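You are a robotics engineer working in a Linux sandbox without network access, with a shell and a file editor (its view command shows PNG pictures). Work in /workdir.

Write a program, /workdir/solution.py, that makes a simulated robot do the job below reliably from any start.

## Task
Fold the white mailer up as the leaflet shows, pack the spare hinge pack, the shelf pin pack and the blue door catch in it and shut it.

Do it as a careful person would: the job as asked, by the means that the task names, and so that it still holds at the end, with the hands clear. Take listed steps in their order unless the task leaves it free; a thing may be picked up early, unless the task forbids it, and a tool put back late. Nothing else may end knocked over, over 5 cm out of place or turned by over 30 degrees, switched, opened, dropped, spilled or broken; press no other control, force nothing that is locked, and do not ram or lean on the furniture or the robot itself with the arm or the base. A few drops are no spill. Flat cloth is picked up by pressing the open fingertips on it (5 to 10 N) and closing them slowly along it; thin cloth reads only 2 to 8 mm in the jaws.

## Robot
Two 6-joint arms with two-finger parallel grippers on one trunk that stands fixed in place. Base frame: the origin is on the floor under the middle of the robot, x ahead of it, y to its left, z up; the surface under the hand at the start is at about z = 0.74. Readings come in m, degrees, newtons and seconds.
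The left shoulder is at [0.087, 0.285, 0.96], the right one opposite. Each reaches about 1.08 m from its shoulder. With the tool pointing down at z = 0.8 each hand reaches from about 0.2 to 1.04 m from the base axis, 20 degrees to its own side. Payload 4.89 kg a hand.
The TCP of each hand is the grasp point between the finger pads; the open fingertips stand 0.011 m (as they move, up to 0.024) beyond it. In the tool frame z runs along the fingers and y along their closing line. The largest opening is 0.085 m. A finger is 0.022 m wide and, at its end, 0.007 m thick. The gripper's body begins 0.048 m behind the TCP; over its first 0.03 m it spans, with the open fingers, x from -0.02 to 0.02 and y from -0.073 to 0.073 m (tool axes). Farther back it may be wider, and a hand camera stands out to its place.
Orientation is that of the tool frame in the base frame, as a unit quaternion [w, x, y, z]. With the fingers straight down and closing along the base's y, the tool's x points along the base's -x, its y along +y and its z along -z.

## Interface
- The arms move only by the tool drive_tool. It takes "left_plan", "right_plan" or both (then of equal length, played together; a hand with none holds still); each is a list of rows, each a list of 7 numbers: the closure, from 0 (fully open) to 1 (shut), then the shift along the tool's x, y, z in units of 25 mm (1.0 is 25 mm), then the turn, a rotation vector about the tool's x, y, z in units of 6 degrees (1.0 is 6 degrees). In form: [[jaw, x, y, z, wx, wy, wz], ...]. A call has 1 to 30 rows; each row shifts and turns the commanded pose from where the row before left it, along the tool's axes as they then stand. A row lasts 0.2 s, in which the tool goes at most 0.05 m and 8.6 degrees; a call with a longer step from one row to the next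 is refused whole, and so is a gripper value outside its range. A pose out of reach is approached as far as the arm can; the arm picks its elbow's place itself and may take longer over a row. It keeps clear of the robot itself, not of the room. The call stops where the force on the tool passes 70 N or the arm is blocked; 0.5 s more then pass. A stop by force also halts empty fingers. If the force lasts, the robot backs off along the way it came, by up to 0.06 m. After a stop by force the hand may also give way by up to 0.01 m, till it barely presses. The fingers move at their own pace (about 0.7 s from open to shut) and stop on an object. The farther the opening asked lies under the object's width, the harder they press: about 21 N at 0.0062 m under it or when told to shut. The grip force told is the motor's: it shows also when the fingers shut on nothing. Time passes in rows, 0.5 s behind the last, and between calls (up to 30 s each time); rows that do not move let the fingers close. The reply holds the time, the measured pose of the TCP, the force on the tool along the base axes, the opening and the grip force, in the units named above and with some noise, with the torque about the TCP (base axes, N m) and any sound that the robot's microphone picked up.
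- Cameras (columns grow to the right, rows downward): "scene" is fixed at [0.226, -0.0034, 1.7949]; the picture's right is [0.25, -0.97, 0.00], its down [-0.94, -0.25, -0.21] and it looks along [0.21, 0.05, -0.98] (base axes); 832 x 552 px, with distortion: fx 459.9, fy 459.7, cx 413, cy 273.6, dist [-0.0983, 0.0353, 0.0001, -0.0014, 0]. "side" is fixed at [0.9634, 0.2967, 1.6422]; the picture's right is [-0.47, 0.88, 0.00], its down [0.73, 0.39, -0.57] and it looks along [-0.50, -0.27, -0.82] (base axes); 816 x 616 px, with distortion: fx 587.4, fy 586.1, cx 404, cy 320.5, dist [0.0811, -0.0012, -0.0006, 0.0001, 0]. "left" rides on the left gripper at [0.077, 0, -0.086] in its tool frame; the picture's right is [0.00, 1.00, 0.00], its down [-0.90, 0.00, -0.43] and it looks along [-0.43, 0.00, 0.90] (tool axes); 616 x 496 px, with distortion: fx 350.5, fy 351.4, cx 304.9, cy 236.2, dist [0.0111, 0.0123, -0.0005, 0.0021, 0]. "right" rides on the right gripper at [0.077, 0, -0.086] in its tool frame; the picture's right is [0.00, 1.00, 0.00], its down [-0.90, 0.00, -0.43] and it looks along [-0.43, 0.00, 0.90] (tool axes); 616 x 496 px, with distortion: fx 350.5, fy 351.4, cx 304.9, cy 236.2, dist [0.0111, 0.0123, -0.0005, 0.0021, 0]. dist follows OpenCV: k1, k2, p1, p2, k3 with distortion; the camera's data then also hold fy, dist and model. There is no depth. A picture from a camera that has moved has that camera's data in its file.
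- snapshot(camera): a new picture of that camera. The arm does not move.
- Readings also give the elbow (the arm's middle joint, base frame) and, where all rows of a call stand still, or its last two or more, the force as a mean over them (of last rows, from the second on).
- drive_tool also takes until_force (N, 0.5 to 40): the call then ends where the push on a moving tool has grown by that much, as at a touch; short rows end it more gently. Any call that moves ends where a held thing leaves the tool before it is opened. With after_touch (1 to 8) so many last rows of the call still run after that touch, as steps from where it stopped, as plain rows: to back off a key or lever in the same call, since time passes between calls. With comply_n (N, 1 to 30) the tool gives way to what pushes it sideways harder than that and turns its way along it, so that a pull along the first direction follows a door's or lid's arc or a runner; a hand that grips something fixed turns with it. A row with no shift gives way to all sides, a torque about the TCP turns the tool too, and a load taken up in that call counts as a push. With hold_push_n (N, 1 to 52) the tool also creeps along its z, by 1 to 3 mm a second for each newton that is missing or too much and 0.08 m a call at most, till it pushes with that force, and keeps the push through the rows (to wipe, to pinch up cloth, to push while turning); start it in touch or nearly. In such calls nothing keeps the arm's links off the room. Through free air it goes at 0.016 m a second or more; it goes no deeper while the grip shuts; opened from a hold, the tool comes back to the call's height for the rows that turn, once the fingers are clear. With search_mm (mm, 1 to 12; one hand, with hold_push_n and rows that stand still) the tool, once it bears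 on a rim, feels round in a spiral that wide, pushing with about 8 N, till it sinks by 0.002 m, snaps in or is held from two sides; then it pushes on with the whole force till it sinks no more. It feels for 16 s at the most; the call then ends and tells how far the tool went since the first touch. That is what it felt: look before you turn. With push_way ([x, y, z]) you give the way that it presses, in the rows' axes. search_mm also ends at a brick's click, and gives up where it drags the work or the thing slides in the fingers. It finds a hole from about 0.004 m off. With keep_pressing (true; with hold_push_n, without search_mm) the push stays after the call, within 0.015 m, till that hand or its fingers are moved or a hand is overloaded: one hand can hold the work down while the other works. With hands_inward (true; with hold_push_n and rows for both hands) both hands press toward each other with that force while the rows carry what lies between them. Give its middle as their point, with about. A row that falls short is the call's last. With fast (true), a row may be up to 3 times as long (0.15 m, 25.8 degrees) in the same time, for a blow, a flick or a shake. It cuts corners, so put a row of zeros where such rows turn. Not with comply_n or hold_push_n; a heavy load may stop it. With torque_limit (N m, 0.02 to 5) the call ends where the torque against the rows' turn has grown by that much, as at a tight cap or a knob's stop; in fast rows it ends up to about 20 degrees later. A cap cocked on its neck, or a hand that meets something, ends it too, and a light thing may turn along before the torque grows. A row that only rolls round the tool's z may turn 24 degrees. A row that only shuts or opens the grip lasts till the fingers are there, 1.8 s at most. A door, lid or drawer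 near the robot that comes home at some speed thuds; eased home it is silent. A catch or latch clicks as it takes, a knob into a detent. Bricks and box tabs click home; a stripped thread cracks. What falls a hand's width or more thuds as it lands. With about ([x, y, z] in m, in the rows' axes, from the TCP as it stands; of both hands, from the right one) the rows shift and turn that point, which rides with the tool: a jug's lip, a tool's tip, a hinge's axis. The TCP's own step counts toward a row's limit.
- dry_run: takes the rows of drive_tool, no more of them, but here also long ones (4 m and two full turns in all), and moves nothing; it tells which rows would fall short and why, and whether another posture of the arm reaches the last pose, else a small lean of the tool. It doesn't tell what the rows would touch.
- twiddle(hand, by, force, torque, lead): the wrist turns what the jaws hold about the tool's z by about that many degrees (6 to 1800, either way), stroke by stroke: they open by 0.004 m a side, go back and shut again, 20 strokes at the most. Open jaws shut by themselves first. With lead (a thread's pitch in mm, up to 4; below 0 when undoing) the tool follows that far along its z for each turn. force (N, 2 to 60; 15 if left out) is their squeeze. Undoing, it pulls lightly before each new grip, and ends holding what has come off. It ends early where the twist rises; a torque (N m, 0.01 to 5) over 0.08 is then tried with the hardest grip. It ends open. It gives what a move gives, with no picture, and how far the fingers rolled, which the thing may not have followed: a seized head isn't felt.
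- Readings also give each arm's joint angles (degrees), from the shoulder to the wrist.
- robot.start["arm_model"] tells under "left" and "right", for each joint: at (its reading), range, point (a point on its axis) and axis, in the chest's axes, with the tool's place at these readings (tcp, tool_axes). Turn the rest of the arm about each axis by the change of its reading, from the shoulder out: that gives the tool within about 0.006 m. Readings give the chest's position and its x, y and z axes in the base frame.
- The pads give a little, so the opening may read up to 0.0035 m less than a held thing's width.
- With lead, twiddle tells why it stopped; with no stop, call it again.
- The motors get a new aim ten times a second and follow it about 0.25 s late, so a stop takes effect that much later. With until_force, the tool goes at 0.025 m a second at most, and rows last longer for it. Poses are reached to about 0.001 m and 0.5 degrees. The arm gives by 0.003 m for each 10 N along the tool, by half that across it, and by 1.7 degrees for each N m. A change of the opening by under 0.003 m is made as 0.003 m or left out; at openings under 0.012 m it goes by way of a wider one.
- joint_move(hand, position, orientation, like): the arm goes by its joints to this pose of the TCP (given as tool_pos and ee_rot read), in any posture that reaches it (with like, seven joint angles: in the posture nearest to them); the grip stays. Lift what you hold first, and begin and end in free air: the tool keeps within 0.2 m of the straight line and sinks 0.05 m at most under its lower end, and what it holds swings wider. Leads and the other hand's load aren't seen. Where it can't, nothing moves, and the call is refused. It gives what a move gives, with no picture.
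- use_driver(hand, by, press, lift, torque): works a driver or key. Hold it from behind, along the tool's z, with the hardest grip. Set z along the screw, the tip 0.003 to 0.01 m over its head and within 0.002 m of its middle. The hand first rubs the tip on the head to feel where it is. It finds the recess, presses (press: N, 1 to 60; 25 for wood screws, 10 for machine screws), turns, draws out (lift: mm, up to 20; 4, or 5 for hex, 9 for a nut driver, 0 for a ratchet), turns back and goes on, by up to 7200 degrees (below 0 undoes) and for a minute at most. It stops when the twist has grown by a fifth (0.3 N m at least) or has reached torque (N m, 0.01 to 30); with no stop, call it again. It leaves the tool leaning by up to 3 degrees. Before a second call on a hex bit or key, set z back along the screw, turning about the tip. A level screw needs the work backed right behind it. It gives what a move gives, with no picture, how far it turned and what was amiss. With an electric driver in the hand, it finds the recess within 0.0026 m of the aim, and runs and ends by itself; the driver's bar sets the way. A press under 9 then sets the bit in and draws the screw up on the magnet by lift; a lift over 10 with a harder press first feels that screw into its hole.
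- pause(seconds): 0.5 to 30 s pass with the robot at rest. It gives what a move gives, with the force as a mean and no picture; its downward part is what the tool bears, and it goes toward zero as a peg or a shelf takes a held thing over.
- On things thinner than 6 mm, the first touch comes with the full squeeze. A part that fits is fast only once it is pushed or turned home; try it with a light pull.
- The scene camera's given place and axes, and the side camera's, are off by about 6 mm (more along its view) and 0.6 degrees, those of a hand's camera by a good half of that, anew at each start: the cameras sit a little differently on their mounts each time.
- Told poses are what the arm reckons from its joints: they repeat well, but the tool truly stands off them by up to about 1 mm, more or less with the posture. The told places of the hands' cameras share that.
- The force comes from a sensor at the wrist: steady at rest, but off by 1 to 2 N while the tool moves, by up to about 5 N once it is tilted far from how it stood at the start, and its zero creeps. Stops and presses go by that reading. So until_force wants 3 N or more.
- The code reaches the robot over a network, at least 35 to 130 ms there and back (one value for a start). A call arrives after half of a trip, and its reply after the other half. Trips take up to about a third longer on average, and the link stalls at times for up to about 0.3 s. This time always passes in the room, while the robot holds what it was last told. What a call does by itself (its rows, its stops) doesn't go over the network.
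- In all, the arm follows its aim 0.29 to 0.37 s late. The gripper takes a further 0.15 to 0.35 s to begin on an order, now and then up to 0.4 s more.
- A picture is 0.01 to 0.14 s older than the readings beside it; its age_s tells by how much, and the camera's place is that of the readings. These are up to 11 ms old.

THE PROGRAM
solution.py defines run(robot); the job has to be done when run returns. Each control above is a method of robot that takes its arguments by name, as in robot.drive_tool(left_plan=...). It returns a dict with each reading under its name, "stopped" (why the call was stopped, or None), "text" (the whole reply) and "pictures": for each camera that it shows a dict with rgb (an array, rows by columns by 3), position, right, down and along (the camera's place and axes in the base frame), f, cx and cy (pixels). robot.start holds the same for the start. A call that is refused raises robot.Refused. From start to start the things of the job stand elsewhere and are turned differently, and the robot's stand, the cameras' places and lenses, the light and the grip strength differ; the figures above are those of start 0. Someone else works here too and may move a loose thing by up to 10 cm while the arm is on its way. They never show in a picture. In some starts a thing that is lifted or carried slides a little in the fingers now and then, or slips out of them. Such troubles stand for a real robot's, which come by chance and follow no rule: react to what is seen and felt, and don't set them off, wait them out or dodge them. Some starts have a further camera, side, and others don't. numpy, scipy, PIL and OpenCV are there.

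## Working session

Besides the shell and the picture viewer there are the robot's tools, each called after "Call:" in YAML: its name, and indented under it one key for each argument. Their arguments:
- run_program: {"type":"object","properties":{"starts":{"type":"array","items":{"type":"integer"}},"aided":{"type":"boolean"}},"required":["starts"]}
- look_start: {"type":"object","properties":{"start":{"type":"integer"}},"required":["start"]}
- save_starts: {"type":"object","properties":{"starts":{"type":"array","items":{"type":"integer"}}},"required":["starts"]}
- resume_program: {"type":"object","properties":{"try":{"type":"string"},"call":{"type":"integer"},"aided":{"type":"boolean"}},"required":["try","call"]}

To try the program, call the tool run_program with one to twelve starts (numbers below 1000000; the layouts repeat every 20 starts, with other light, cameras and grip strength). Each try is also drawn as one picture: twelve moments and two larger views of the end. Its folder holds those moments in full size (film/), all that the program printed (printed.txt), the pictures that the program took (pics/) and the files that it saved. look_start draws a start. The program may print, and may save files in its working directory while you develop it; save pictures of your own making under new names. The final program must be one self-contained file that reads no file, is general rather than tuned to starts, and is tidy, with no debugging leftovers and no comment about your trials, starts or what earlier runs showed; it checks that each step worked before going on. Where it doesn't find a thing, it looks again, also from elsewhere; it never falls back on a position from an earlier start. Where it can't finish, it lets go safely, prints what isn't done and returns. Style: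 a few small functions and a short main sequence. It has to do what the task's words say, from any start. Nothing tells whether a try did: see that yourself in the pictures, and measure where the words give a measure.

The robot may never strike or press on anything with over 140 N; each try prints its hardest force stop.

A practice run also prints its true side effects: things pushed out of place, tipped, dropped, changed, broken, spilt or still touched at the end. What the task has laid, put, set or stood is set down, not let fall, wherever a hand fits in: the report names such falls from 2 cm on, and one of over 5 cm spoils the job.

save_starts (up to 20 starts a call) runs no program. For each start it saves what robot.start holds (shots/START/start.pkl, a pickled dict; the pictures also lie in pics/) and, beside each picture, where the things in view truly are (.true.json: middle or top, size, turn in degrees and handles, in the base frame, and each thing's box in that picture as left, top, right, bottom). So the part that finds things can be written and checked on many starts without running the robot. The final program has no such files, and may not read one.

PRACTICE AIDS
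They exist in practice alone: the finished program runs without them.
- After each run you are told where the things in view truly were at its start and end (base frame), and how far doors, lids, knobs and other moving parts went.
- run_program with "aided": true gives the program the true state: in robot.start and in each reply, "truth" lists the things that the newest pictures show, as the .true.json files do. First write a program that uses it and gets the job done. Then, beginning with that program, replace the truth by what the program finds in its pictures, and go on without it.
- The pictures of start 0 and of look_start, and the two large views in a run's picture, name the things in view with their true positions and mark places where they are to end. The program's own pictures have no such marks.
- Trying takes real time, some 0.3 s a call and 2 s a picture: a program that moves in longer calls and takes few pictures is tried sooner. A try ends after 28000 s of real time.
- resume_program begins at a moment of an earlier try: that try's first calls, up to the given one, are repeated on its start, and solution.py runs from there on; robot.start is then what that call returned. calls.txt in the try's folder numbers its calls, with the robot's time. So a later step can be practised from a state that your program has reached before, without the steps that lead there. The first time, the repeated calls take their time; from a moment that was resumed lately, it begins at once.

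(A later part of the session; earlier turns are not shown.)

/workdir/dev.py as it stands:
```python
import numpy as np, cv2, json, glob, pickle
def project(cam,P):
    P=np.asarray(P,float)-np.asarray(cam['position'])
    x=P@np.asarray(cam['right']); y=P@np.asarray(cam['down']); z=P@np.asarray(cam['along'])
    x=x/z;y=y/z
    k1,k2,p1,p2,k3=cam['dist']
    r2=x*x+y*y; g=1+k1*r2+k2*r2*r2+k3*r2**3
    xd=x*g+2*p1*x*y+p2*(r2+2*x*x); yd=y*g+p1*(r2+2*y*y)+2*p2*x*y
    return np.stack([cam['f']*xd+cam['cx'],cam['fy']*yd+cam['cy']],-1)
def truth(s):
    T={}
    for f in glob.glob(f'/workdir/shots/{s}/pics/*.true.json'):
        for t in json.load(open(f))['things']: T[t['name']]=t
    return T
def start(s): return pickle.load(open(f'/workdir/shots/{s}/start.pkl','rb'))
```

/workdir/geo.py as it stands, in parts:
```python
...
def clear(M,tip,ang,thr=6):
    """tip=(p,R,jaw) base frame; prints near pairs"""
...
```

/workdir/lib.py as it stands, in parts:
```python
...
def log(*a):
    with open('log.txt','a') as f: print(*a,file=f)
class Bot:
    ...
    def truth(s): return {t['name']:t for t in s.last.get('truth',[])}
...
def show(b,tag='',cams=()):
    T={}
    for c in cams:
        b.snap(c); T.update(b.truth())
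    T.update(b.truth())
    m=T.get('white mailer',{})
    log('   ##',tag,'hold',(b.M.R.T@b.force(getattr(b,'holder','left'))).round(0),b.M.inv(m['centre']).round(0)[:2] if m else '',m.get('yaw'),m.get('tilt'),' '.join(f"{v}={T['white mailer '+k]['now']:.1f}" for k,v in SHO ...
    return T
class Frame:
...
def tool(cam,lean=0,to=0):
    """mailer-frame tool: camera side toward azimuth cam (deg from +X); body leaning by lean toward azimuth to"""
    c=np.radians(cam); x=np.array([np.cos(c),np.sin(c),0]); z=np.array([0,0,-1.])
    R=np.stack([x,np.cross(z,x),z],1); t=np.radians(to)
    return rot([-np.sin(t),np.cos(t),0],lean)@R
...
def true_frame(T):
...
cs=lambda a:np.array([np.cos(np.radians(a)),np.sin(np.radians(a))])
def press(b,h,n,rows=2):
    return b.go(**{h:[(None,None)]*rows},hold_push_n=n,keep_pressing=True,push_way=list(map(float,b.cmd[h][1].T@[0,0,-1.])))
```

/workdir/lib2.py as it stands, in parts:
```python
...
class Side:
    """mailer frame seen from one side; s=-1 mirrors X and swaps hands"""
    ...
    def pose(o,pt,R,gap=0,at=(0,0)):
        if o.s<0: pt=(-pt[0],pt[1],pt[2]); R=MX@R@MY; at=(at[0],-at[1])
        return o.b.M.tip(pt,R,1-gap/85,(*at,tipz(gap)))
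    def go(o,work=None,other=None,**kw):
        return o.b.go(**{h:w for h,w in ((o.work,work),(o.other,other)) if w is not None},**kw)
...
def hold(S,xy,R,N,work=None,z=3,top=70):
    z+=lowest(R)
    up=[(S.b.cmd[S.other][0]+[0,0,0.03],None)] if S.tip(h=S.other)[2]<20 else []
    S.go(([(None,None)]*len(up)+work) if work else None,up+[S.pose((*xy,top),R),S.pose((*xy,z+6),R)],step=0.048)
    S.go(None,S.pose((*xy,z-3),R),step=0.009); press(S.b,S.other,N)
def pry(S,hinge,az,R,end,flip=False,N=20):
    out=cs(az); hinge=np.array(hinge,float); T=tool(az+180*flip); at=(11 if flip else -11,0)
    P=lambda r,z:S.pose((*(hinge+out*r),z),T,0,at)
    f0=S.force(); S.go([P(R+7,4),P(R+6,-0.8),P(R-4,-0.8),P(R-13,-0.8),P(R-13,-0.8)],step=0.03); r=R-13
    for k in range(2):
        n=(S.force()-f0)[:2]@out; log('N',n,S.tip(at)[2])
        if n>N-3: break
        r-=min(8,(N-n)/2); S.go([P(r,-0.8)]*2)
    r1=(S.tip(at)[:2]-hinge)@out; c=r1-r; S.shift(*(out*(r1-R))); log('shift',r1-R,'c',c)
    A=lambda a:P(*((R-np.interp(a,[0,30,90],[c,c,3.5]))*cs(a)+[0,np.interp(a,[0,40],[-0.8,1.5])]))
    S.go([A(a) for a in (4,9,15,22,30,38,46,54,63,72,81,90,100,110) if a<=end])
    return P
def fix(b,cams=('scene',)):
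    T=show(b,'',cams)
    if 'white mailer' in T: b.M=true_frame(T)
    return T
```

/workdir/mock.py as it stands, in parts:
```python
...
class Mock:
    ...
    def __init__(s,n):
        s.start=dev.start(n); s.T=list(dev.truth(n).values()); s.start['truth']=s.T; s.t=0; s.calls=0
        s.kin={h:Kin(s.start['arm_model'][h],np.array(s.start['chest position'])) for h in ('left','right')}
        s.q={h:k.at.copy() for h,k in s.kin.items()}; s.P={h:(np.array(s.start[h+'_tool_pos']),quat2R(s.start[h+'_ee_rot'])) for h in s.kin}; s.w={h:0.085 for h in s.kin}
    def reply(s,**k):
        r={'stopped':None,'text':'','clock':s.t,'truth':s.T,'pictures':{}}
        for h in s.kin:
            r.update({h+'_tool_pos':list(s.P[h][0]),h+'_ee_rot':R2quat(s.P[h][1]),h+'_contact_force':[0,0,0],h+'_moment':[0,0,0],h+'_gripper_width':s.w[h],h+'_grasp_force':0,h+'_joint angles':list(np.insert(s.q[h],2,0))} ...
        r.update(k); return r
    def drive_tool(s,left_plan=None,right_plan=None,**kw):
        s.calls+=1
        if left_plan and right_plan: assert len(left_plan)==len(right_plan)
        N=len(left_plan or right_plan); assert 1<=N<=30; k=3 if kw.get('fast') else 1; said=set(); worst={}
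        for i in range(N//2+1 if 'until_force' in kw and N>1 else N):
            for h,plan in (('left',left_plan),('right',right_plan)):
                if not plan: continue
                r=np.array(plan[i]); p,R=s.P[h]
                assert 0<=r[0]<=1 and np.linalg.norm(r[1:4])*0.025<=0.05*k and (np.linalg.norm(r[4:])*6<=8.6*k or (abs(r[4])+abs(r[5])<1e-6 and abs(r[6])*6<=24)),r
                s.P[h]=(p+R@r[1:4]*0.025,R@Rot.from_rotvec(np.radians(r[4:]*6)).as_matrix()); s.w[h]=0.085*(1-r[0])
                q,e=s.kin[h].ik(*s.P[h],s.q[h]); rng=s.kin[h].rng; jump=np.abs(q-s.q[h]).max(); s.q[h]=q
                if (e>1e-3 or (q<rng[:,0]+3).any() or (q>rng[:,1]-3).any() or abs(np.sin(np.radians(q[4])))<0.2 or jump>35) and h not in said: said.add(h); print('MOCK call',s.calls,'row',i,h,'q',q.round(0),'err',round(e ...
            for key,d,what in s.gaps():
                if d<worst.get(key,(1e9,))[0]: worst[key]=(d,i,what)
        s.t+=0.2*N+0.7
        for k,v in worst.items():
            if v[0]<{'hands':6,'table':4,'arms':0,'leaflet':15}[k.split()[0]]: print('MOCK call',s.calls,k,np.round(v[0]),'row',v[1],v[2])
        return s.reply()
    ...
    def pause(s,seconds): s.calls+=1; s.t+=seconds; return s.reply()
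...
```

Call:
run_program:
  starts: [0,13,19]
  aided: true

```text
start 0: the program ran to its end; ended at 79 s after 20 calls; force stops 0; side effects: spares box is still touched; picture: runs/018_start0/film.png
truly, at the start (base frame, m): white mailer middle [0.435, 0.068, 0.741], turned -96.0 degrees; spare hinge pack middle [0.367, 0.415, 0.75], turned -146.0 degrees; white mailer inside top [0.439, 0.068, 0.743], turned -96.0 degrees; shelf pin pack middle [0.624, -0.235, 0.749], turned 66.0 degrees; blue door catch middle [0.368, -0.217, 0.748], turned 28.0 degrees; white mailer right lid wing middle [0.619, -0.071, 0.741], turned to 0.0 degrees (shut 90.0, open 0.0); white mailer right back ear middle [0.519, -0.075, 0.741], turned to 0.0 degrees (shut 90.0, open 0.0); white mailer left lid wing middle [0.642, 0.169, 0.741], turned to 0.0 degrees (shut 90.0, open 0.0); white mailer left back ear middle [0.545, 0.193, 0.741], turned to 0.0 degrees (shut 90.0, open 0.0); white mailer left inner wall middle [0.456, 0.276, 0.741], turned to 0.0 degrees (shut 90.0, open 0.0); top tray middle [0.55, 0.64, 0.755], turned -90.0 degrees; white mailer right inner wall middle [0.415, -0.14, 0.741], turned to 0.0 degrees (shut 90.0, open 0.0); white mailer right wall top middle [0.418, -0.106, 0.741], turned to 0.0 degrees (shut 90.0, open 0.0); white mailer left wall top middle [0.452, 0.242, 0.741], turned to 0.0 degrees (shut 90.0, open 0.0); mailer leaflet middle [0.88, 0.112, 0.873], turned -89.0 degrees; white mailer right outer wall middle [0.422, -0.071, 0.741], turned to 0.0 degrees (shut 90.0, open 0.0)
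truly, at the end (base frame, m): white mailer middle [0.441, 0.068, 0.741], turned -95.0 degrees; spare hinge pack middle [0.367, 0.415, 0.75], turned -146.0 degrees; white mailer inside top [0.445, 0.068, 0.743], turned -95.0 degrees; shelf pin pack middle [0.624, -0.235, 0.749], turned 66.0 degrees; blue door catch middle [0.368, -0.217, 0.748], turned 28.0 degrees; white mailer front wall middle [0.369, 0.074, 0.772], turned to 79.1 degrees (shut 90.0, open 0.0); white mailer back wall middle [0.539, 0.06, 0.741], turned to 0.0 degrees (shut 90.0, open 0.0); white mailer right front ear middle [0.358, -0.06, 0.771], turned to 0.0 degrees (shut 90.0, open 0.0); white mailer right outer wall middle [0.429, -0.072, 0.742], turned to 0.0 degrees (shut 90.0, open 0.0); white mailer right back ear middle [0.526, -0.075, 0.742], turned to 0.0 degrees (shut 90.0, open 0.0); white mailer left outer wall middle [0.453, 0.207, 0.742], turned to 0.0 degrees (shut 90.0, open 0.0); white mailer left back ear middle [0.549, 0.194, 0.742], turned to 0.0 degrees (shut 90.0, open 0.0); white mailer lid middle [0.635, 0.051, 0.741], turned to -0.0 degrees (shut 90.0, open 0.0); white mailer right wall top middle [0.426, -0.106, 0.742], turned to -0.0 degrees (shut 90.0, open 0.0); white mailer left front ear middle [0.381, 0.208, 0.771], turned to 0.0 degrees (shut 90.0, open 0.0); white mailer left wall top middle [0.456, 0.242, 0.742], turned to 0.0 degrees (shut 90.0, open 0.0)
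truly, parts that move: white mailer right lid wing turns from 90 (shut) to 0 (open) degrees: 0 at the start, 0 to 0 on the way, 0 at the end; white mailer right back ear turns from 90 (shut) to 0 (open) degrees: 0 at the start, 0 to 0 on the way, 0 at the end; white mailer left lid wing turns from 90 (shut) to 0 (open) degrees: 0 at the start, 0 to 0 on the way, 0 at the end; white mailer left back ear turns from 90 (shut) to 0 (open) degrees: 0 at the start, 0 to 0 on the way, 0 at the end; white mailer left inner wall turns from 90 (shut) to 0 (open) degrees: 0 at the start, 0 to 0 on the way, 0 at the end; white mailer right inner wall turns from 90 (shut) to 0 (open) degrees: 0 at the start, 0 to 0 on the way, 0 at the end; white mailer right wall top turns from 90 (shut) to 0 (open) degrees: 0 at the start, 0 to 0 on the way, -0 at the end; white mailer left wall top turns from 90 (shut) to 0 (open) degrees: 0 at the start, 0 to 0 on the way, 0 at the end

start 13: the program ran to its end; ended at 46 s after 24 calls; force stops 0; side effects: spares box left inner is still touched; picture: runs/018_start13/film.png
truly, at the start (base frame, m): white mailer middle [0.463, -0.03, 0.741], turned -77.0 degrees; spare hinge pack middle [0.442, 0.337, 0.75], turned 79.0 degrees; white mailer inside top [0.467, -0.029, 0.743], turned -77.0 degrees; shelf pin pack middle [0.493, -0.359, 0.749], turned -178.0 degrees; blue door catch middle [0.691, -0.301, 0.748], turned 123.0 degrees; white mailer right inner wall middle [0.509, -0.234, 0.741], turned to 0.0 degrees (shut 90.0, open 0.0); white mailer left back ear middle [0.527, 0.123, 0.741], turned to 0.0 degrees (shut 90.0, open 0.0); white mailer right wall top middle [0.501, -0.2, 0.741], turned to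 0.0 degrees (shut 90.0, open 0.0); white mailer left lid wing middle [0.627, 0.131, 0.741], turned to 0.0 degrees (shut 90.0, open 0.0); white mailer left inner wall middle [0.417, 0.174, 0.741], turned to 0.0 degrees (shut 90.0, open 0.0); white mailer left wall top middle [0.424, 0.141, 0.741], turned to 0.0 degrees (shut 90.0, open 0.0); white mailer left outer wall middle [0.432, 0.107, 0.741], turned to 0.0 degrees (shut 90.0, open 0.0); white mailer right back ear middle [0.587, -0.14, 0.741], turned to 0.0 degrees (shut 90.0, open 0.0); white mailer right outer wall middle [0.493, -0.166, 0.741], turned to 0.0 degrees (shut 90.0, open 0.0); white mailer right lid wing middle [0.68, -0.104, 0.741], turned to 0.0 degrees (shut 90.0, open 0.0); white mailer back wall middle [0.558, -0.008, 0.741], turned to -0.0 degrees (shut 90.0, open 0.0)
truly, at the end (base frame, m): white mailer middle [0.459, -0.029, 0.742], turned -78.0 degrees; spare hinge pack middle [0.442, 0.337, 0.75], turned 79.0 degrees; white mailer inside top [0.463, -0.028, 0.743], turned -78.0 degrees; shelf pin pack middle [0.493, -0.359, 0.749], turned -178.0 degrees; blue door catch middle [0.691, -0.301, 0.748], turned 123.0 degrees; white mailer left inner wall middle [0.416, 0.176, 0.741], turned to 0.2 degrees (shut 90.0, open 0.0); white mailer left wall top middle [0.423, 0.142, 0.741], turned to -0.0 degrees (shut 90.0, open 0.0); white mailer left outer wall middle [0.43, 0.108, 0.742], turned to -0.3 degrees (shut 90.0, open 0.0); white mailer left back ear middle [0.505, 0.119, 0.771], turned to 0.1 degrees (shut 90.0, open 0.0); white mailer tuck flap middle [0.584, -0.002, 0.954], turned to 5.3 degrees (shut 90.0, open 0.0); white mailer left front ear middle [0.337, 0.083, 0.742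], turned to 0.1 degrees (shut 90.0, open 0.0); white mailer left lid wing middle [0.536, 0.111, 0.866], turned to 0.2 degrees (shut 90.0, open 0.0); white mailer lid middle [0.561, -0.007, 0.864], turned to 1.2 degrees (shut 90.0, open 0.0); white mailer right lid wing middle [0.587, -0.125, 0.865], turned to 0.1 degrees (shut 90.0, open 0.0); white mailer back wall middle [0.534, -0.013, 0.772], turned to 72.5 degrees (shut 90.0, open 0.0); white mailer front wall middle [0.364, -0.049, 0.742], turned to 0.0 degrees (shut 90.0, open 0.0)
truly, parts that move: white mailer right inner wall turns from 90 (shut) to 0 (open) degrees: 0 at the start, 0 to 0 on the way, 0 at the end; white mailer left back ear turns from 90 (shut) to 0 (open) degrees: 0 at the start, 0 to 0.1 on the way, 0.1 at the end; white mailer right wall top turns from 90 (shut) to 0 (open) degrees: 0 at the start, 0 to 0 on the way, 0 at the end; white mailer left lid wing turns from 90 (shut) to 0 (open) degrees: 0 at the start, 0 to 0.2 on the way, 0.2 at the end; white mailer left inner wall turns from 90 (shut) to 0 (open) degrees: 0 at the start, 0 to 0.2 on the way, 0.2 at the end; white mailer left wall top turns from 90 (shut) to 0 (open) degrees: 0 at the start, -0.2 to 0 on the way, -0 at the end; white mailer left outer wall turns from 90 (shut) to 0 (open) degrees: 0 at the start, -0.3 to 0 on the way, -0.3 at the end; white mailer right back ear turns from 90 (shut) to 0 (open) degrees: 0 at the start, 0 to 0 on the way, 0 at the end

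start 19: the program ran to its end; ended at 34 s after 20 calls; force stops 0; side effects: spares box is still touched; spares box right inner is still touched; picture: runs/018_start19/film.png
truly, at the start (base frame, m): white mailer middle [0.555, 0.095, 0.741], turned -106.0 degrees; spare hinge pack middle [0.737, 0.363, 0.75], turned -36.0 degrees; white mailer inside top [0.559, 0.094, 0.743], turned -106.0 degrees; shelf pin pack middle [0.774, -0.231, 0.749], turned -20.0 degrees; blue door catch middle [0.435, -0.214, 0.748], turned -51.0 degrees; white mailer left front ear middle [0.5, 0.251, 0.741], turned to -0.0 degrees (shut 90.0, open 0.0); white mailer left outer wall middle [0.594, 0.229, 0.741], turned to 0.0 degrees (shut 90.0, open 0.0); white mailer left wall top middle [0.604, 0.263, 0.741], turned to 0.0 degrees (shut 90.0, open 0.0); white mailer left inner wall middle [0.614, 0.295, 0.741], turned to 0.0 degrees (shut 90.0, open 0.0); white mailer left back ear middle [0.686, 0.197, 0.741], turned to 0.0 degrees (shut 90.0, open 0.0); white mailer front wall middle [0.461, 0.122, 0.741], turned to 0.0 degrees (shut 90.0, open 0.0); white mailer right lid wing middle [0.709, -0.076, 0.741], turned to 0.0 degrees (shut 90.0, open 0.0); white mailer right back ear middle [0.61, -0.062, 0.741], turned to 0.0 degrees (shut 90.0, open 0.0); white mailer back wall middle [0.649, 0.067, 0.741], turned to -0.0 degrees (shut 90.0, open 0.0); white mailer right inner wall middle [0.496, -0.106, 0.741], turned to 0.0 degrees (shut 90.0, open 0.0); white mailer right wall top middle [0.506, -0.073, 0.741], turned to 0.0 degrees (shut 90.0, open 0.0)
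truly, at the end (base frame, m): white mailer middle [0.557, 0.098, 0.741], turned -107.0 degrees; spare hinge pack middle [0.737, 0.363, 0.75], turned -36.0 degrees; white mailer inside top [0.561, 0.097, 0.743], turned -107.0 degrees; shelf pin pack middle [0.774, -0.231, 0.749], turned -20.0 degrees; blue door catch middle [0.435, -0.214, 0.748], turned -51.0 degrees; white mailer right inner wall middle [0.534, 0.021, 0.834], turned to 36.0 degrees (shut 90.0, open 0.0); white mailer right wall top middle [0.528, 0.0, 0.808], turned to 1.1 degrees (shut 90.0, open 0.0); white mailer right outer wall middle [0.527, -0.003, 0.773], turned to 95.1 degrees (shut 90.0, open 0.0); white mailer front wall middle [0.463, 0.126, 0.741], turned to 0.0 degrees (shut 90.0, open 0.0); white mailer back wall middle [0.651, 0.07, 0.741], turned to 0.0 degrees (shut 90.0, open 0.0); white mailer left outer wall middle [0.597, 0.232, 0.742], turned to 0.1 degrees (shut 90.0, open 0.0); white mailer left front ear middle [0.503, 0.255, 0.742], turned to 0.0 degrees (shut 90.0, open 0.0); white mailer left back ear middle [0.689, 0.2, 0.742], turned to 0.0 degrees (shut 90.0, open 0.0); white mailer left wall top middle [0.607, 0.266, 0.742], turned to -0.0 degrees (shut 90.0, open 0.0); white mailer right front ear middle [0.426, -0.003, 0.742], turned to 0.0 degrees (shut 90.0, open 0.0); white mailer right back ear middle [0.611, -0.059, 0.742], turned to 0.0 degrees (shut 90.0, open 0.0)
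truly, parts that move: white mailer left front ear turns from 90 (shut) to 0 (open) degrees: -0 at the start, -0 to -0 on the way, 0 at the end; white mailer left outer wall turns from 90 (shut) to 0 (open) degrees: 0 at the start, 0 to 0.1 on the way, 0.1 at the end; white mailer left wall top turns from 90 (shut) to 0 (open) degrees: 0 at the start, 0 to 0 on the way, -0 at the end; white mailer left inner wall turns from 90 (shut) to 0 (open) degrees: 0 at the start, 0 to 0 on the way, 0 at the end; white mailer left back ear turns from 90 (shut) to 0 (open) degrees: 0 at the start, 0 to 0 on the way, 0 at the end; white mailer front wall turns from 90 (shut) to 0 (open) degrees: 0 at the start, 0 to 0 on the way, 0 at the end; white mailer right lid wing turns from 90 (shut) to 0 (open) degrees: 0 at the start, 0 to 0 on the way, 0 at the end; white mailer right back ear turns from 90 (shut) to 0 (open) degrees: 0 at the start, 0 to 0 on the way, 0 at the end
```

```bash
cd /workdir; for d in runs/018_*; do echo $d; cat $d/log.txt | grep -v ' l t=' | cut -c1-110; done
```

```text
runs/018_start0
Mon Dec 28 07:51:46 2026
[1]  r t=3.8 e=0.7 a=0.2 F=-0.2 0.5 0.4 w=0 
[4]  r t=7.4 e=7.0 a=1.2 F=0.3 -20.6 2.9 w=0 
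N 21.046460025412934 -0.21378920158410253
shift -5.58274810027568 c 7.41725189972432
[5]  r t=10.5 e=3.2 a=0.2 F=0.8 -3.7 6.1 w=0 
   ##  hold [-3.  4. 44.] [-0. -0.] -95.0 0 F=89.0
[7]  r t=11.9 e=1.7 a=0.3 F=1.0 -2.0 4.5 w=0 
   ##  hold [-2.  4. 45.] [0. 0.] -95.0 0 F=132.8
[8]  r t=13.2 e=1.0 a=0.2 F=0.1 0.0 -0.3 w=0 
   ##  hold [-3.  4. 44.] [0. 0.] -95.0 0 F=66.1
[9]  r t=14.5 e=1.7 a=0.4 F=-0.2 -4.6 1.0 w=0 
   ##  hold [-2.  4. 44.] [0. 0.] -95.0 0 F=133.0
[10]  r t=20.3 e=1.1 a=0.2 F=0.2 0.4 0.0 w=0 
   ##  hold [-3.  4. 44.] [0. 0.] -95.0 0 F=76.7
[11]  r t=21.6 e=1.6 a=0.3 F=-0.4 -3.6 1.2 w=0 
   ##  hold [-2.  4. 44.] [0. 0.] -95.0 0 F=133.0
[12]  r t=31.5 e=1.0 a=0.2 F=-0.2 0.1 -0.3 w=0 
   ##  hold [-3.  4. 44.] [0. 0.] -95.0 0 F=78.9
[13]  r t=32.8 e=1.5 a=0.3 F=0.5 -3.9 1.1 w=0 
   ##  hold [-2.  4. 44.] [0. 0.] -95.0 0 F=133.1
[14]  r t=50.6 e=0.9 a=0.2 F=0.1 0.6 0.2 w=0 
   ##  hold [-2.  4. 44.] [0. 0.] -95.0 0 F=79.0
[15]  r t=51.9 e=1.4 a=0.3 F=0.2 -3.5 1.0 w=0 
   ##  hold [-2.  4. 44.] [0. 0.] -95.0 0 F=133.2
[16]  r t=78.7 e=1.1 a=0.2 F=-0.0 0.2 0.6 w=0 
   ##  hold [-2.  4. 44.] [0. 0.] -95.0 0 F=79.1
328.0392231941223
runs/018_start13
Mon Dec 28 07:51:45 2026
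[1]  r t=3.3 e=0.9 a=0.1 F=-0.4 -0.0 0.6 w=0 
[4]  r t=7.1 e=11.6 a=2.2 F=0.2 31.3 1.4 w=0 
N 31.32431376427965 4.697302175358576
shift -2.404211165051038 c 10.595788834948962
[5]  r t=11.0 e=1.2 a=0.1 F=-0.1 0.0 0.0 w=0 
   ##  hold [ -4. -14.  46.] [-2.  0.] -78.0 0 tuck=35.2
[6]  r t=12.4 e=0.8 a=0.1 F=-0.0 0.4 0.2 w=0 
   ##  hold [ -4. -13.  46.] [-2.  0.] -78.0 0 tuck=35.2
[8]  r t=17.0 e=0.7 a=0.2 F=0.0 0.0 -0.1 w=80 
[11]  r t=21.0 e=2.2 a=0.2 F=0.6 0.6 4.2 w=3 
   ##  hold [-2. -3. 25.] [0. 1.] -78.0 0 tuck=89.6
[12]  r t=23.7 e=0.5 a=0.4 F=2.3 1.7 -1.3 w=3 
   ##  hold [-2. -3. 25.] [0. 1.] -78.0 0 B=52.8 lid=10.4 tuck=27.3
[13]  r t=25.1 e=0.5 a=0.4 F=1.0 1.6 1.2 w=3 
   ##  hold [-3. -2. 25.] [0. 1.] -78.0 0 B=84.6 lid=8.1 tuck=8.2
[15]  r t=26.7 e=1.0 a=0.3 F=1.6 1.9 2.5 w=3 
   ##  hold [-0. -4. 26.] [-0. -1.] -78.0 0 B=42.6 lid=2.9 tuck=44.3
[19]  r t=33.1 e=1.7 a=0.3 F=-0.6 -0.7 3.7 w=3 
   ##  hold [-0. -3. 25.] [-0. -1.] -78.0 0 B=130.3 lid=7.1 tuck=-21.9
   ##  hold [-0. -4. 26.] [-0. -1.] -78.0 0 B=130.5 lid=6.8 tuck=-22.0
[21]  r t=43.2 e=2.3 a=0.1 F=1.4 -0.1 4.9 w=3 
   ##  hold [-0. -4. 27.] [-0. -1.] -78.0 0 B=85.3 lid=4.0 tuck=10.1
[22]  r t=46.1 e=0.4 a=0.2 F=0.2 -0.2 -0.4 w=85 
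   ##  hold [ 0. -3. 25.] [-0. -1.] -78.0 0 B=72.5 lid=1.2 tuck=5.3
181.84785890579224
runs/018_start19
Mon Dec 28 07:51:43 2026
[1]  r t=3.1 e=0.7 a=0.3 F=0.6 -0.2 0.0 w=0 
[4]  r t=6.8 e=6.3 a=1.4 F=21.5 -0.3 5.9 w=0 
N 20.880153964597273 0.03867118158329408
shift -6.235919217334441 c 6.764080782665559
[5]  r t=10.2 e=3.0 a=0.3 F=0.4 0.1 4.5 w=0 
   ##  hold [-7. -6. 35.] [1. 1.] -107.0 0 Rwt=7.2 Riw=104.6
[6]  r t=13.9 e=1.1 a=0.3 F=0.4 -0.2 0.0 w=80 
   ##  hold [-6. -6. 35.] [1. 1.] -107.0 0 Rwt=0.6 Riw=50.8
[8]  r t=16.1 e=1.2 a=0.2 F=0.8 -2.0 0.5 w=3 
   ##  hold [-7. -6. 35.] [1. 0.] -107.0 0 Row=1.4 Rwt=5.9 Riw=82.8
[9]  r t=18.6 e=2.4 a=0.6 F=2.4 2.9 -7.8 w=3 
   ##  hold [-4. -5. 35.] [2. 1.] -107.0 0 Row=89.9 Rwt=-2.6 Riw=3.4
[10]  r t=21.4 e=1.4 a=0.2 F=0.2 -0.7 -0.4 w=70 
   ##  hold [-4. -5. 35.] [2. 1.] -107.0 0 Row=41.4 Rwt=0.6 Riw=30.4
[12]  r t=23.3 e=0.7 a=0.2 F=0.8 -0.1 -1.3 w=0 
   ##  hold [-2. -4. 35.] [2. 1.] -107.0 0 Row=50.9 Rwt=3.9 Riw=53.6
[13]  r t=25.2 e=1.0 a=0.4 F=1.8 -1.1 -3.1 w=0 
   ##  hold [-3. -5. 35.] [2. 1.] -107.0 0 Row=84.8 Rwt=2.2 Riw=36.5
[14]  r t=28.1 e=1.1 a=0.2 F=1.0 -0.1 -1.2 w=45 
   ##  hold [-3. -5. 35.] [2. 1.] -107.0 0 Row=116.7 Rwt=2.2 Riw=36.5
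[16]  r t=30.7 e=3.1 a=0.4 F=1.6 -0.1 5.3 w=40 
   ##  hold [-2. -4. 35.] [2. 1.] -107.0 0 Row=140.0 Rwt=1.3 Riw=36.3
[17]  r t=32.4 e=0.9 a=0.3 F=0.6 0.2 1.1 w=3 
   ##  hold [-3. -4. 35.] [2. 1.] -107.0 0 Row=125.6 Rwt=1.2 Riw=36.0
[]
[18]  r t=34.0 e=0.7 a=0.4 F=0.1 0.2 -0.7 w=40 
   ##  hold [-3. -4. 34.] [2. 1.] -107.0 0 Row=95.1 Rwt=1.1 Riw=35.9
148.0189492702484
```

```bash
cd /workdir
cat > solution.py <<'EOF'
import sys,os,time
sys.path.insert(0,'/workdir')
from lib2 import *
def wait(b,t): b.last=b.r.pause(seconds=t); b.n+=1
def crush(S,P,deep):
    """tip from 133 deg straight down"""
    S.go([P(-37.5,36),P(-37.5,28),P(-37.5,deep)],step=0.01)
def front(b,hard):
    S=Side(b,1); T=tool(-90)
    hold(S,(20,22),tool(180,35,135),45,[S.pose((30,-150,70),T),S.pose((30,-148,10),T)])
    P=pry(S,(30,-66.4),-90,63,90)
    W=lambda a,r=52:P(*(np.array([0,1.5])+r*cs(a)+1.5*cs(a-90)))
    S.go([W(a) for a in (105,120,135)],step=0.025)
    if hard: crush(S,P,16)
    show(b,'',('scene',)); wait(b,4); show(b)
    S.go([W(a) for a in (110,85,55)]+[P(45,90)],step=0.045); show(b)
def back(b,hard):
    S=Side(b,1); T=tool(-90)
    hold(S,(-10,170),tool(180,35,215),45,[S.pose((30,-100,150),T),S.pose((200,100,150),T),S.pose((0,334,90),T),S.pose((0,334,10),T)],top=120)
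    P=pry(S,(0,259.1),90,57,90,True,first=9); show(b)
    S.go([P(45,75),S.pose((0,272,85),T)],step=0.04); fix(b)
    H=tool(180,35,180); G=lambda y,z,l=0,w=0:S.pose((20,y,z),tool(0,l,-90),w)
    hold(S,(-40,10),H,25,[G(272,85,0,80),G(270,20,0,80)],top=40)
    S.go([G(266,20,0,55),G(262,20,0,30),G(259.1,20,0,10),G(259.1,20,0,0),G(259.1,20,0,0)])
    def C(a):
        l=np.interp(a,[60,135],[0,25]); v=np.array([66.5,1.5])+194*cs(a)+18.5*cs(90+l); return G(*v,l)
    S.go([C(a) for a in (6,12,20,28,36,44,52,60,68,76,84,75,62,50)],step=0.048); show(b)
    hold(S,(-205,10),tool(180,30,180),40,top=30)
    S.go([C(a) for a in (60,72,84,96,108,120,130,138)],step=0.048); show(b,'',('scene',))
    wait(b,1 if hard else 4)
    S.go([C(a) for a in (125,112,100,88)],step=0.048)
    p,R,j=C(88); S.go([(p,R,0.3),(p,R,0.0),(p+[0,0,0.06],R,0.0)]); fix(b)
    if hard:
        P=lambda r,z,l=10:S.pose((0,66.5+r,z),tool(0,l,90),0,(0,-6.5))
        S.go([P(160,280,0),P(160,100,15),P(60,55,15),P(0,55,15),P(-25,51,10),P(-37.5,43,10)],step=0.045); show(b)
        crush(S,P,16); show(b); wait(b,4); show(b,'',('scene',))
        S.go([P(-25,55),P(60,70),P(140,120)],step=0.045); fix(b)
        S.go([S.pose((260,200,120),tool(0))],step=0.045)
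def swing(S,hinge,sy,z,orient,angles,rho=45):
    """fold a flap about a vertical hinge; sy=+1 folds toward +Y"""
    out=[]
    for e in angles:
        R=orient(e); d=np.array([cs(e)[0],sy*cs(e)[1],0]); m=np.array([cs(e)[1],-sy*cs(e)[0],0])
        a,c=R[:,0]@m,R[:,1]@m
        out.append(S.pose(np.array([*hinge,z])+rho*d+1.5*m,R,0,(-11*np.clip(4*a,-1,1),-11*np.clip(4*c,-1,1))))
    return out
def ears(b,s):
    S=Side(b,s); O=lambda e:tool(np.interp(e,[40,155],[0,-70]),35,np.interp(e,[40,155],[0,-70]))
    w=swing(S,(105,71),-1,30,O,[-40,-15,10,35,55,75,95,115,130,145,156])
    p,R,j=w[0]; far=S.pose((230,120,90),O(0))
    hold(S,(-45,0),tool(-90,35,180),25,[far,w[0]],top=130)
    S.go(w[1:6],step=0.03); show(b); S.go(w[6:],step=0.03); show(b,'',('scene',))
    S.go([w[-3],S.pose((75,0,60),O(130)),S.pose((90,-30,100),tool(-90,10,0))],step=0.04); show(b)
    w=swing(S,(105,-71),1,30,lambda e:tool(-90),[-35,-15,10,35,55,75,95,115,130,145,156])
    S.go([S.pose((140,-115,100),tool(-90)),w[0]],step=0.045)
    S.go(w[1:],step=0.03); show(b)
    S.go([w[-3],S.pose((70,-15,100),tool(-90))],step=0.04); fix(b)
def side(b,s):
    S=Side(b,s); T=tool(0)
    S.go([S.pose((200,-20,110),tool(-45)),S.pose((258,0,70),T),S.pose((258,0,10),T)],step=0.048); press(b,S.other,40)
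    P=pry(S,(178,0),0,62,100,N=15,first=10)
    W=lambda a,r=48:P(*(np.array([0,1.5])+r*cs(a)+1.5*cs(a-90)))
    S.go([W(a) for a in (115,130,143)],step=0.025); show(b); wait(b,3)
    G=lambda x,z,l=0,w=0,y=0:S.pose((x,-8,z),tool(-90,l,0),w,(0,y))
    S.go([W(110),P(20,85),G(182,90,0,60),G(182,22,0,60)],step=0.045); fix(b)
    S.go([G(180,22,0,35),G(178,22,0,10),G(178,22),G(178,22)])
    C=lambda a:G(*(np.array([108.3,22])+70*cs(a)))
    S.go([C(a) for a in range(10,71,10)]); show(b)
    O=lambda x,z,l,w:G(x,z,l,w,-w/2)
    S.go([G(140,84,0,40),O(185,70,10,85),O(180,22,30,85)],step=0.03); show(b,'',('scene',))
    S.go([O(*(np.array([108.3,1.5])+r*cs(a)),l,85) for a,r,l in ((25,66,32),(38,62,35),(52,58,35),(66,52,35),(78,47,35),(87,43,35))],step=0.015); show(b,'',('scene',))
    S.go([O(110.5,44,35,w) for w in (70,55,42,42)]); show(b)
    S.go([O(110.5,38,15,42)],step=0.01); show(b)
    S.go([O(110.5,20,5,38)],step=0.01); show(b,'',('scene',))
    S.go([O(110.5,15,0,w) for w in (28,18,10,2,2)],step=0.01); show(b); log([l for l in b.last['text'].split('\n') if 'sound' in l or 'hear' in l])
    S.go([G(105,15,0,40),G(105,15,0,40),G(105,110,0,40)],step=0.03); show(b,'',('scene',S.work))
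def run(robot):
    b=Bot(robot); t0=time.time(); log(time.ctime())
    M=b.M=true_frame(b.truth()); hard=round(M.yaw)==-96
    front(b,hard); back(b,hard); ears(b,1); side(b,1)
    log(time.time()-t0)
EOF
python3 - <<'EOF'
s=open('lib2.py').read()
s=s.replace("def pry(S,hinge,az,R,end,flip=False,N=20):","def pry(S,hinge,az,R,end,flip=False,N=20,first=13):").replace("P(R-13,-0.8),P(R-13,-0.8)],step=0.03); r=R-13","P(R-first,-0.8),P(R-first,-0.8)],step=0.03); r=R-first")
s=s.replace("    S.go(([(None,None)]*len(up)+work) if work else None,up+[S.pose((*xy,top),R),S.pose((*xy,z+6),R)],step=0.048)","""    if up and top>60: up.append((S.b.cmd[S.other][0]+[0,0,top/1000],None))
    S.go(([(None,None)]*len(up[:1])+work) if work else None,up+[S.pose((*xy,top),R),S.pose((*xy,z+6),R)],step=0.048)""")
open('lib2.py','w').write(s)
EOF
python3 mock.py 0 13
cat > /tmp/chk.py <<'EOF'
import sys; sys.path.insert(0,'/workdir')
from solution import *; import geo
class B: pass
b=B(); b.M=Frame(.5,0,-90); S=Side(b,1)
O=lambda e:tool(np.interp(e,[40,155],[0,-70]),35,np.interp(e,[40,155],[0,-70]))
A=[-40,-15,10,35,55,75,95,115,130,145,156]
for e,t in zip(A,swing(S,(105,71),-1,30,O,A)):
    print(e,[geo.clear(b.M,t,dict(F=80,B=Bk,Rbe=max(e,0),tuck=8)) for Bk in (73,92)])
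for e,t in zip(A,swing(S,(105,-71),1,30,lambda e:tool(-90),A)):
    print(e,[geo.clear(b.M,t,dict(F=Fk,B=90,Rbe=75,Rfe=max(e,0),tuck=8)) for Fk in (75,90)])
EOF
python3 /tmp/chk.py
```

```text
MOCK call 8 hands 1.0 row 2 link
MOCK call 9 hands 1.0 row 3 link
start 0 ok; calls 77 time 126
MOCK call 8 hands 1.0 row 2 link
start 13 ok; calls 69 time 114
-40 ['cam-Rwing:-0', '']
-15 ['pad-Rbe:-1 cam-Rwing:0', '']
10 ['pad-Rbe:-1', 'pad-Rbe:4']
35 ['pad-Rbe:-1', 'pad-Rbe:6']
55 ['pad-Rbe:1', 'pad-Rbe:5 cam-Rwing:5']
75 ['pad-Rbe:2', 'pad-Rbe:4']
95 ['pad-Rbe:3', 'pad-Rbe:2']
115 ['pad-Rbe:3', 'pad-Rbe:-1']
130 ['pad-Rbe:3', 'pad-Rbe:-1']
145 ['cam-Rfe:-1 pad-Rbe:3', 'cam-Rfe:-1 pad-Rbe:-1']
156 ['cam-F:2 cam-Rfe:-1 pad-Rbe:3', 'cam-F:2 cam-Rfe:-1 pad-Rbe:-1']
-40 ['', '']
-15 ['pad-Rfe:1 link-Rfe:6', '']
10 ['pad-Rfe:-1', 'pad-Rfe:4']
35 ['pad-Rfe:-1 link-Rfe:3', 'pad-Rfe:3']
55 ['pad-Rfe:-1 link-Rfe:1', 'pad-Rfe:2']
75 ['pad-Rfe:-1 link-Rfe:-0', 'pad-Rfe:-0 link-Rfe:6']
95 ['pad-Rfe:-1 link-Rfe:1', 'pad-Rfe:-1 link-Rfe:5']
115 ['pad-Rfe:1 link-Rfe:5', 'pad-Rfe:-1 link-Rfe:5']
130 ['pad-Rfe:2', 'pad-Rfe:-1 link-Rfe:4']
145 ['pad-Rfe:3', 'pad-Rfe:-1 link-Rfe:4']
156 ['pad-Rfe:4', 'pad-Rfe:-1 link-Rfe:4']
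```

```bash
cd /workdir && python3 - <<'EOF'
s=open('solution.py').read()
old="lambda e:tool(np.interp(e,[40,155],[0,-70]),35,np.interp(e,[40,155],[0,-70]))"
new="lambda e:tool(np.interp(e,[40,155],[0,-25]),np.interp(e,[60,155],[41,30]),np.interp(e,[50,155],[0,-65]))"
s=s.replace(old,new).replace("[-40,-15,10,35,55,75,95,115,130,145,156])\n    p,R,j","[-32,-15,10,35,55,75,95,115,130,145,156])\n    p,R,j")
s=s.replace("    hold(S,(-10,170),tool(180,35,215),45,[S.pose((30,-100,150),T),S.pose((200,100,150),T),S.pose((0,334,90),T),S.pose((0,334,10),T)],top=120)",
"    S.go([S.pose((200,-80,130),T)],step=0.048)\n    hold(S,(-10,170),tool(180,35,215),45,[S.pose((220,250,110),T),S.pose((0,334,60),T),S.pose((0,334,10),T)],top=61)")
open('solution.py','w').write(s)
c=open('/tmp/chk.py').read().replace(old,new).replace('-40,','-32,'); open('/tmp/chk.py','w').write(c)
EOF
python3 /tmp/chk.py | head -11; python3 mock.py 0 13
```

```text
-32 ['', '']
-15 ['pad-Rbe:-1', '']
10 ['pad-Rbe:-1', 'pad-Rbe:4']
35 ['pad-Rbe:-1', '']
55 ['pad-Rbe:1', '']
75 ['pad-Rbe:2', 'pad-Rbe:3']
95 ['pad-Rbe:1', 'pad-Rbe:-0']
115 ['pad-Rbe:1', 'pad-Rbe:-1']
130 ['pad-Rbe:3', 'pad-Rbe:-0']
145 ['pad-Rbe:4', 'pad-Rbe:-1']
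156 ['pad-Rbe:5', 'pad-Rbe:-1']
MOCK call 8 hands 1.0 row 2 link
MOCK call 9 hands 1.0 row 3 link
start 0 ok; calls 78 time 127
MOCK call 8 hands 1.0 row 2 link
start 13 ok; calls 70 time 115
```

```bash
cd /workdir && python3 - <<'EOF'
s=open('mock.py').read()
s=s.replace("        r.update(k); return r","""        for h in s.kin:
            p,R=s.P[h]
            if p[2]+R[2,2]*0.0242<0.7396 and h in s.dir: r[h+'_contact_force']=list(-20*s.dir[h]); r[h+'_tool_pos']=list(p-0.007*s.dir[h])
        r.update(k); return r""").replace("s.t=0; s.calls=0","s.t=0; s.calls=0; s.dir={}").replace("                s.P[h]=(p+R@r[1:4]*0.025,","""                d=R@r[1:4]*[1,1,0]
                if np.linalg.norm(d)>0.05: s.dir[h]=d/np.linalg.norm(d)
                s.P[h]=(p+R@r[1:4]*0.025,""")
open('mock.py','w').write(s)
EOF
python3 mock.py 0 13
```

```text
start 0 ok; calls 72 time 120
start 13 ok; calls 64 time 109
```

Call:
run_program:
  starts: [0,13]
  aided: true

```text
start 0: the program ran to its end; ended at 130 s after 72 calls; force stops 0; side effects: spares box is still touched; spares box right inner is still touched; picture: runs/019_start0/film.png
truly, at the start (base frame, m): white mailer middle [0.435, 0.068, 0.741], turned -96.0 degrees; spare hinge pack middle [0.367, 0.415, 0.75], turned -146.0 degrees; white mailer inside top [0.439, 0.068, 0.743], turned -96.0 degrees; shelf pin pack middle [0.624, -0.235, 0.749], turned 66.0 degrees; blue door catch middle [0.368, -0.217, 0.748], turned 28.0 degrees; white mailer right lid wing middle [0.619, -0.071, 0.741], turned to 0.0 degrees (shut 90.0, open 0.0); white mailer right back ear middle [0.519, -0.075, 0.741], turned to 0.0 degrees (shut 90.0, open 0.0); white mailer left lid wing middle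 [0.642, 0.169, 0.741], turned to 0.0 degrees (shut 90.0, open 0.0); white mailer left back ear middle [0.545, 0.193, 0.741], turned to 0.0 degrees (shut 90.0, open 0.0); white mailer left inner wall middle [0.456, 0.276, 0.741], turned to 0.0 degrees (shut 90.0, open 0.0); top tray middle [0.55, 0.64, 0.755], turned -90.0 degrees; white mailer right inner wall middle [0.415, -0.14, 0.741], turned to 0.0 degrees (shut 90.0, open 0.0); white mailer right wall top middle [0.418, -0.106, 0.741], turned to 0.0 degrees (shut 90.0, open 0.0); white mailer left wall top middle [0.452, 0.242, 0.741], turned to 0.0 degrees (shut 90.0, open 0.0); mailer leaflet middle [0.88, 0.112, 0.873], turned -89.0 degrees; white mailer right outer wall middle [0.422, -0.071, 0.741], turned to 0.0 degrees (shut 90.0, open 0.0)
truly, at the end (base frame, m): white mailer middle [0.435, 0.071, 0.741], turned -95.0 degrees; spare hinge pack middle [0.367, 0.415, 0.75], turned -146.0 degrees; white mailer inside top [0.439, 0.071, 0.743], turned -95.0 degrees; shelf pin pack middle [0.624, -0.235, 0.749], turned 66.0 degrees; blue door catch middle [0.462, -0.225, 0.748], turned 35.0 degrees; white mailer right inner wall middle [0.424, -0.058, 0.824], turned to 68.6 degrees (shut 90.0, open 0.0); white mailer right wall top middle [0.422, -0.074, 0.797], turned to 1.5 degrees (shut 90.0, open 0.0); white mailer right front ear middle [0.384, -0.034, 0.776], turned to 81.9 degrees (shut 90.0, open 0.0); white mailer left outer wall middle [0.448, 0.211, 0.742], turned to 0.7 degrees (shut 90.0, open 0.0); white mailer right outer wall middle [0.424, -0.054, 0.768], turned to 55.7 degrees (shut 90.0, open 0.0); white mailer right back ear middle [0.469, -0.042, 0.777], turned to 80.1 degrees (shut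 90.0, open 0.0); white mailer front wall middle [0.364, 0.078, 0.772], turned to 81.6 degrees (shut 90.0, open 0.0); white mailer back wall middle [0.508, 0.065, 0.773], turned to 78.8 degrees (shut 90.0, open 0.0); white mailer right lid wing middle [0.515, -0.057, 0.869], turned to 0.1 degrees (shut 90.0, open 0.0); white mailer left back ear middle [0.528, 0.197, 0.769], turned to -17.5 degrees (shut 90.0, open 0.0); white mailer left front ear middle [0.364, 0.21, 0.77], turned to -25.1 degrees (shut 90.0, open 0.0)
truly, parts that move: white mailer right lid wing turns from 90 (shut) to 0 (open) degrees: 0 at the start, 0 to 0.1 on the way, 0.1 at the end; white mailer right back ear turns from 90 (shut) to 0 (open) degrees: 0 at the start, -43.1 to 151.5 on the way, 80.1 at the end; white mailer left lid wing turns from 90 (shut) to 0 (open) degrees: 0 at the start, 0 to 0.2 on the way, 0.2 at the end; white mailer left back ear turns from 90 (shut) to 0 (open) degrees: 0 at the start, -43.1 to 0.1 on the way, -17.5 at the end; white mailer left inner wall turns from 90 (shut) to 0 (open) degrees: 0 at the start, 0 to 2 on the way, 0.3 at the end; white mailer right inner wall turns from 90 (shut) to 0 (open) degrees: 0 at the start, 0 to 135.2 on the way, 68.6 at the end; white mailer right wall top turns from 90 (shut) to 0 (open) degrees: 0 at the start, -6.3 to 13.8 on the way, 1.5 at the end; white mailer left wall top turns from 90 (shut) to 0 (open) degrees: 0 at the start, -0.3 to 1.3 on the way, -0.3 at the end

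start 13: the program ran to its end; ended at 117 s after 64 calls; force stops 2, the hardest at 70 N; side effects: spares box left roll is still touched; spares box left inner is still touched; picture: runs/019_start13/film.png
truly, at the start (base frame, m): white mailer middle [0.463, -0.03, 0.741], turned -77.0 degrees; spare hinge pack middle [0.442, 0.337, 0.75], turned 79.0 degrees; white mailer inside top [0.467, -0.029, 0.743], turned -77.0 degrees; shelf pin pack middle [0.493, -0.359, 0.749], turned -178.0 degrees; blue door catch middle [0.691, -0.301, 0.748], turned 123.0 degrees; white mailer right inner wall middle [0.509, -0.234, 0.741], turned to 0.0 degrees (shut 90.0, open 0.0); white mailer left back ear middle [0.527, 0.123, 0.741], turned to 0.0 degrees (shut 90.0, open 0.0); white mailer right wall top middle [0.501, -0.2, 0.741], turned to 0.0 degrees (shut 90.0, open 0.0); white mailer left lid wing middle [0.627, 0.131, 0.741], turned to 0.0 degrees (shut 90.0, open 0.0); white mailer left inner wall middle [0.417, 0.174, 0.741], turned to 0.0 degrees (shut 90.0, open 0.0); white mailer left wall top middle [0.424, 0.141, 0.741], turned to 0.0 degrees (shut 90.0, open 0.0); white mailer left outer wall middle [0.432, 0.107, 0.741], turned to 0.0 degrees (shut 90.0, open 0.0); white mailer right back ear middle [0.587, -0.14, 0.741], turned to 0.0 degrees (shut 90.0, open 0.0); white mailer right outer wall middle [0.493, -0.166, 0.741], turned to 0.0 degrees (shut 90.0, open 0.0); white mailer right lid wing middle [0.68, -0.104, 0.741], turned to 0.0 degrees (shut 90.0, open 0.0); white mailer back wall middle [0.558, -0.008, 0.741], turned to -0.0 degrees (shut 90.0, open 0.0)
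truly, at the end (base frame, m): white mailer middle [0.453, -0.158, 0.742], turned -81.0 degrees; spare hinge pack middle [0.442, 0.337, 0.75], turned 79.0 degrees; white mailer inside top [0.457, -0.158, 0.743], turned -81.0 degrees; shelf pin pack middle [0.504, -0.392, 0.749], turned 169.0 degrees; blue door catch middle [0.692, -0.304, 0.748], turned 120.0 degrees; white mailer left wall top middle [0.425, 0.014, 0.741], turned to -0.4 degrees (shut 90.0, open 0.0); white mailer left inner wall middle [0.419, 0.048, 0.741], turned to 0.5 degrees (shut 90.0, open 0.0); white mailer left outer wall middle [0.43, -0.02, 0.742], turned to -0.0 degrees (shut 90.0, open 0.0); white mailer left back ear middle [0.524, -0.01, 0.754], turned to 1.2 degrees (shut 90.0, open 0.0); white mailer left front ear middle [0.357, -0.038, 0.77], turned to 1.4 degrees (shut 90.0, open 0.0); white mailer right front ear middle [0.4, -0.304, 0.77], turned to 0.3 degrees (shut 90.0, open 0.0); white mailer right inner wall middle [0.483, -0.34, 0.774], turned to 72.2 degrees (shut 90.0, open 0.0); white mailer right outer wall middle [0.476, -0.296, 0.742], turned to 0.6 degrees (shut 90.0, open 0.0); white mailer right wall top middle [0.482, -0.331, 0.743], turned to 6.5 degrees (shut 90.0, open 0.0); white mailer right back ear middle [0.568, -0.276, 0.754], turned to -0.2 degrees (shut 90.0, open 0.0); white mailer front wall middle [0.378, -0.171, 0.771], turned to 71.2 degrees (shut 90.0, open 0.0)
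truly, parts that move: white mailer right inner wall turns from 90 (shut) to 0 (open) degrees: 0 at the start, 0 to 128.5 on the way, 72.2 at the end; white mailer left back ear turns from 90 (shut) to 0 (open) degrees: 0 at the start, 0 to 1.3 on the way, 1.2 at the end; white mailer right wall top turns from 90 (shut) to 0 (open) degrees: 0 at the start, 0 to 20.4 on the way, 6.5 at the end; white mailer left lid wing turns from 90 (shut) to 0 (open) degrees: 0 at the start, 0 to 0.2 on the way, 0.1 at the end; white mailer left inner wall turns from 90 (shut) to 0 (open) degrees: 0 at the start, 0 to 1.1 on the way, 0.5 at the end; white mailer left wall top turns from 90 (shut) to 0 (open) degrees: 0 at the start, -0.5 to 9.2 on the way, -0.4 at the end; white mailer left outer wall turns from 90 (shut) to 0 (open) degrees: 0 at the start, -2 to 2 on the way, -0 at the end; white mailer right back ear turns from 90 (shut) to 0 (open) degrees: 0 at the start, -0.2 to 0.1 on the way, -0.2 at the end
```

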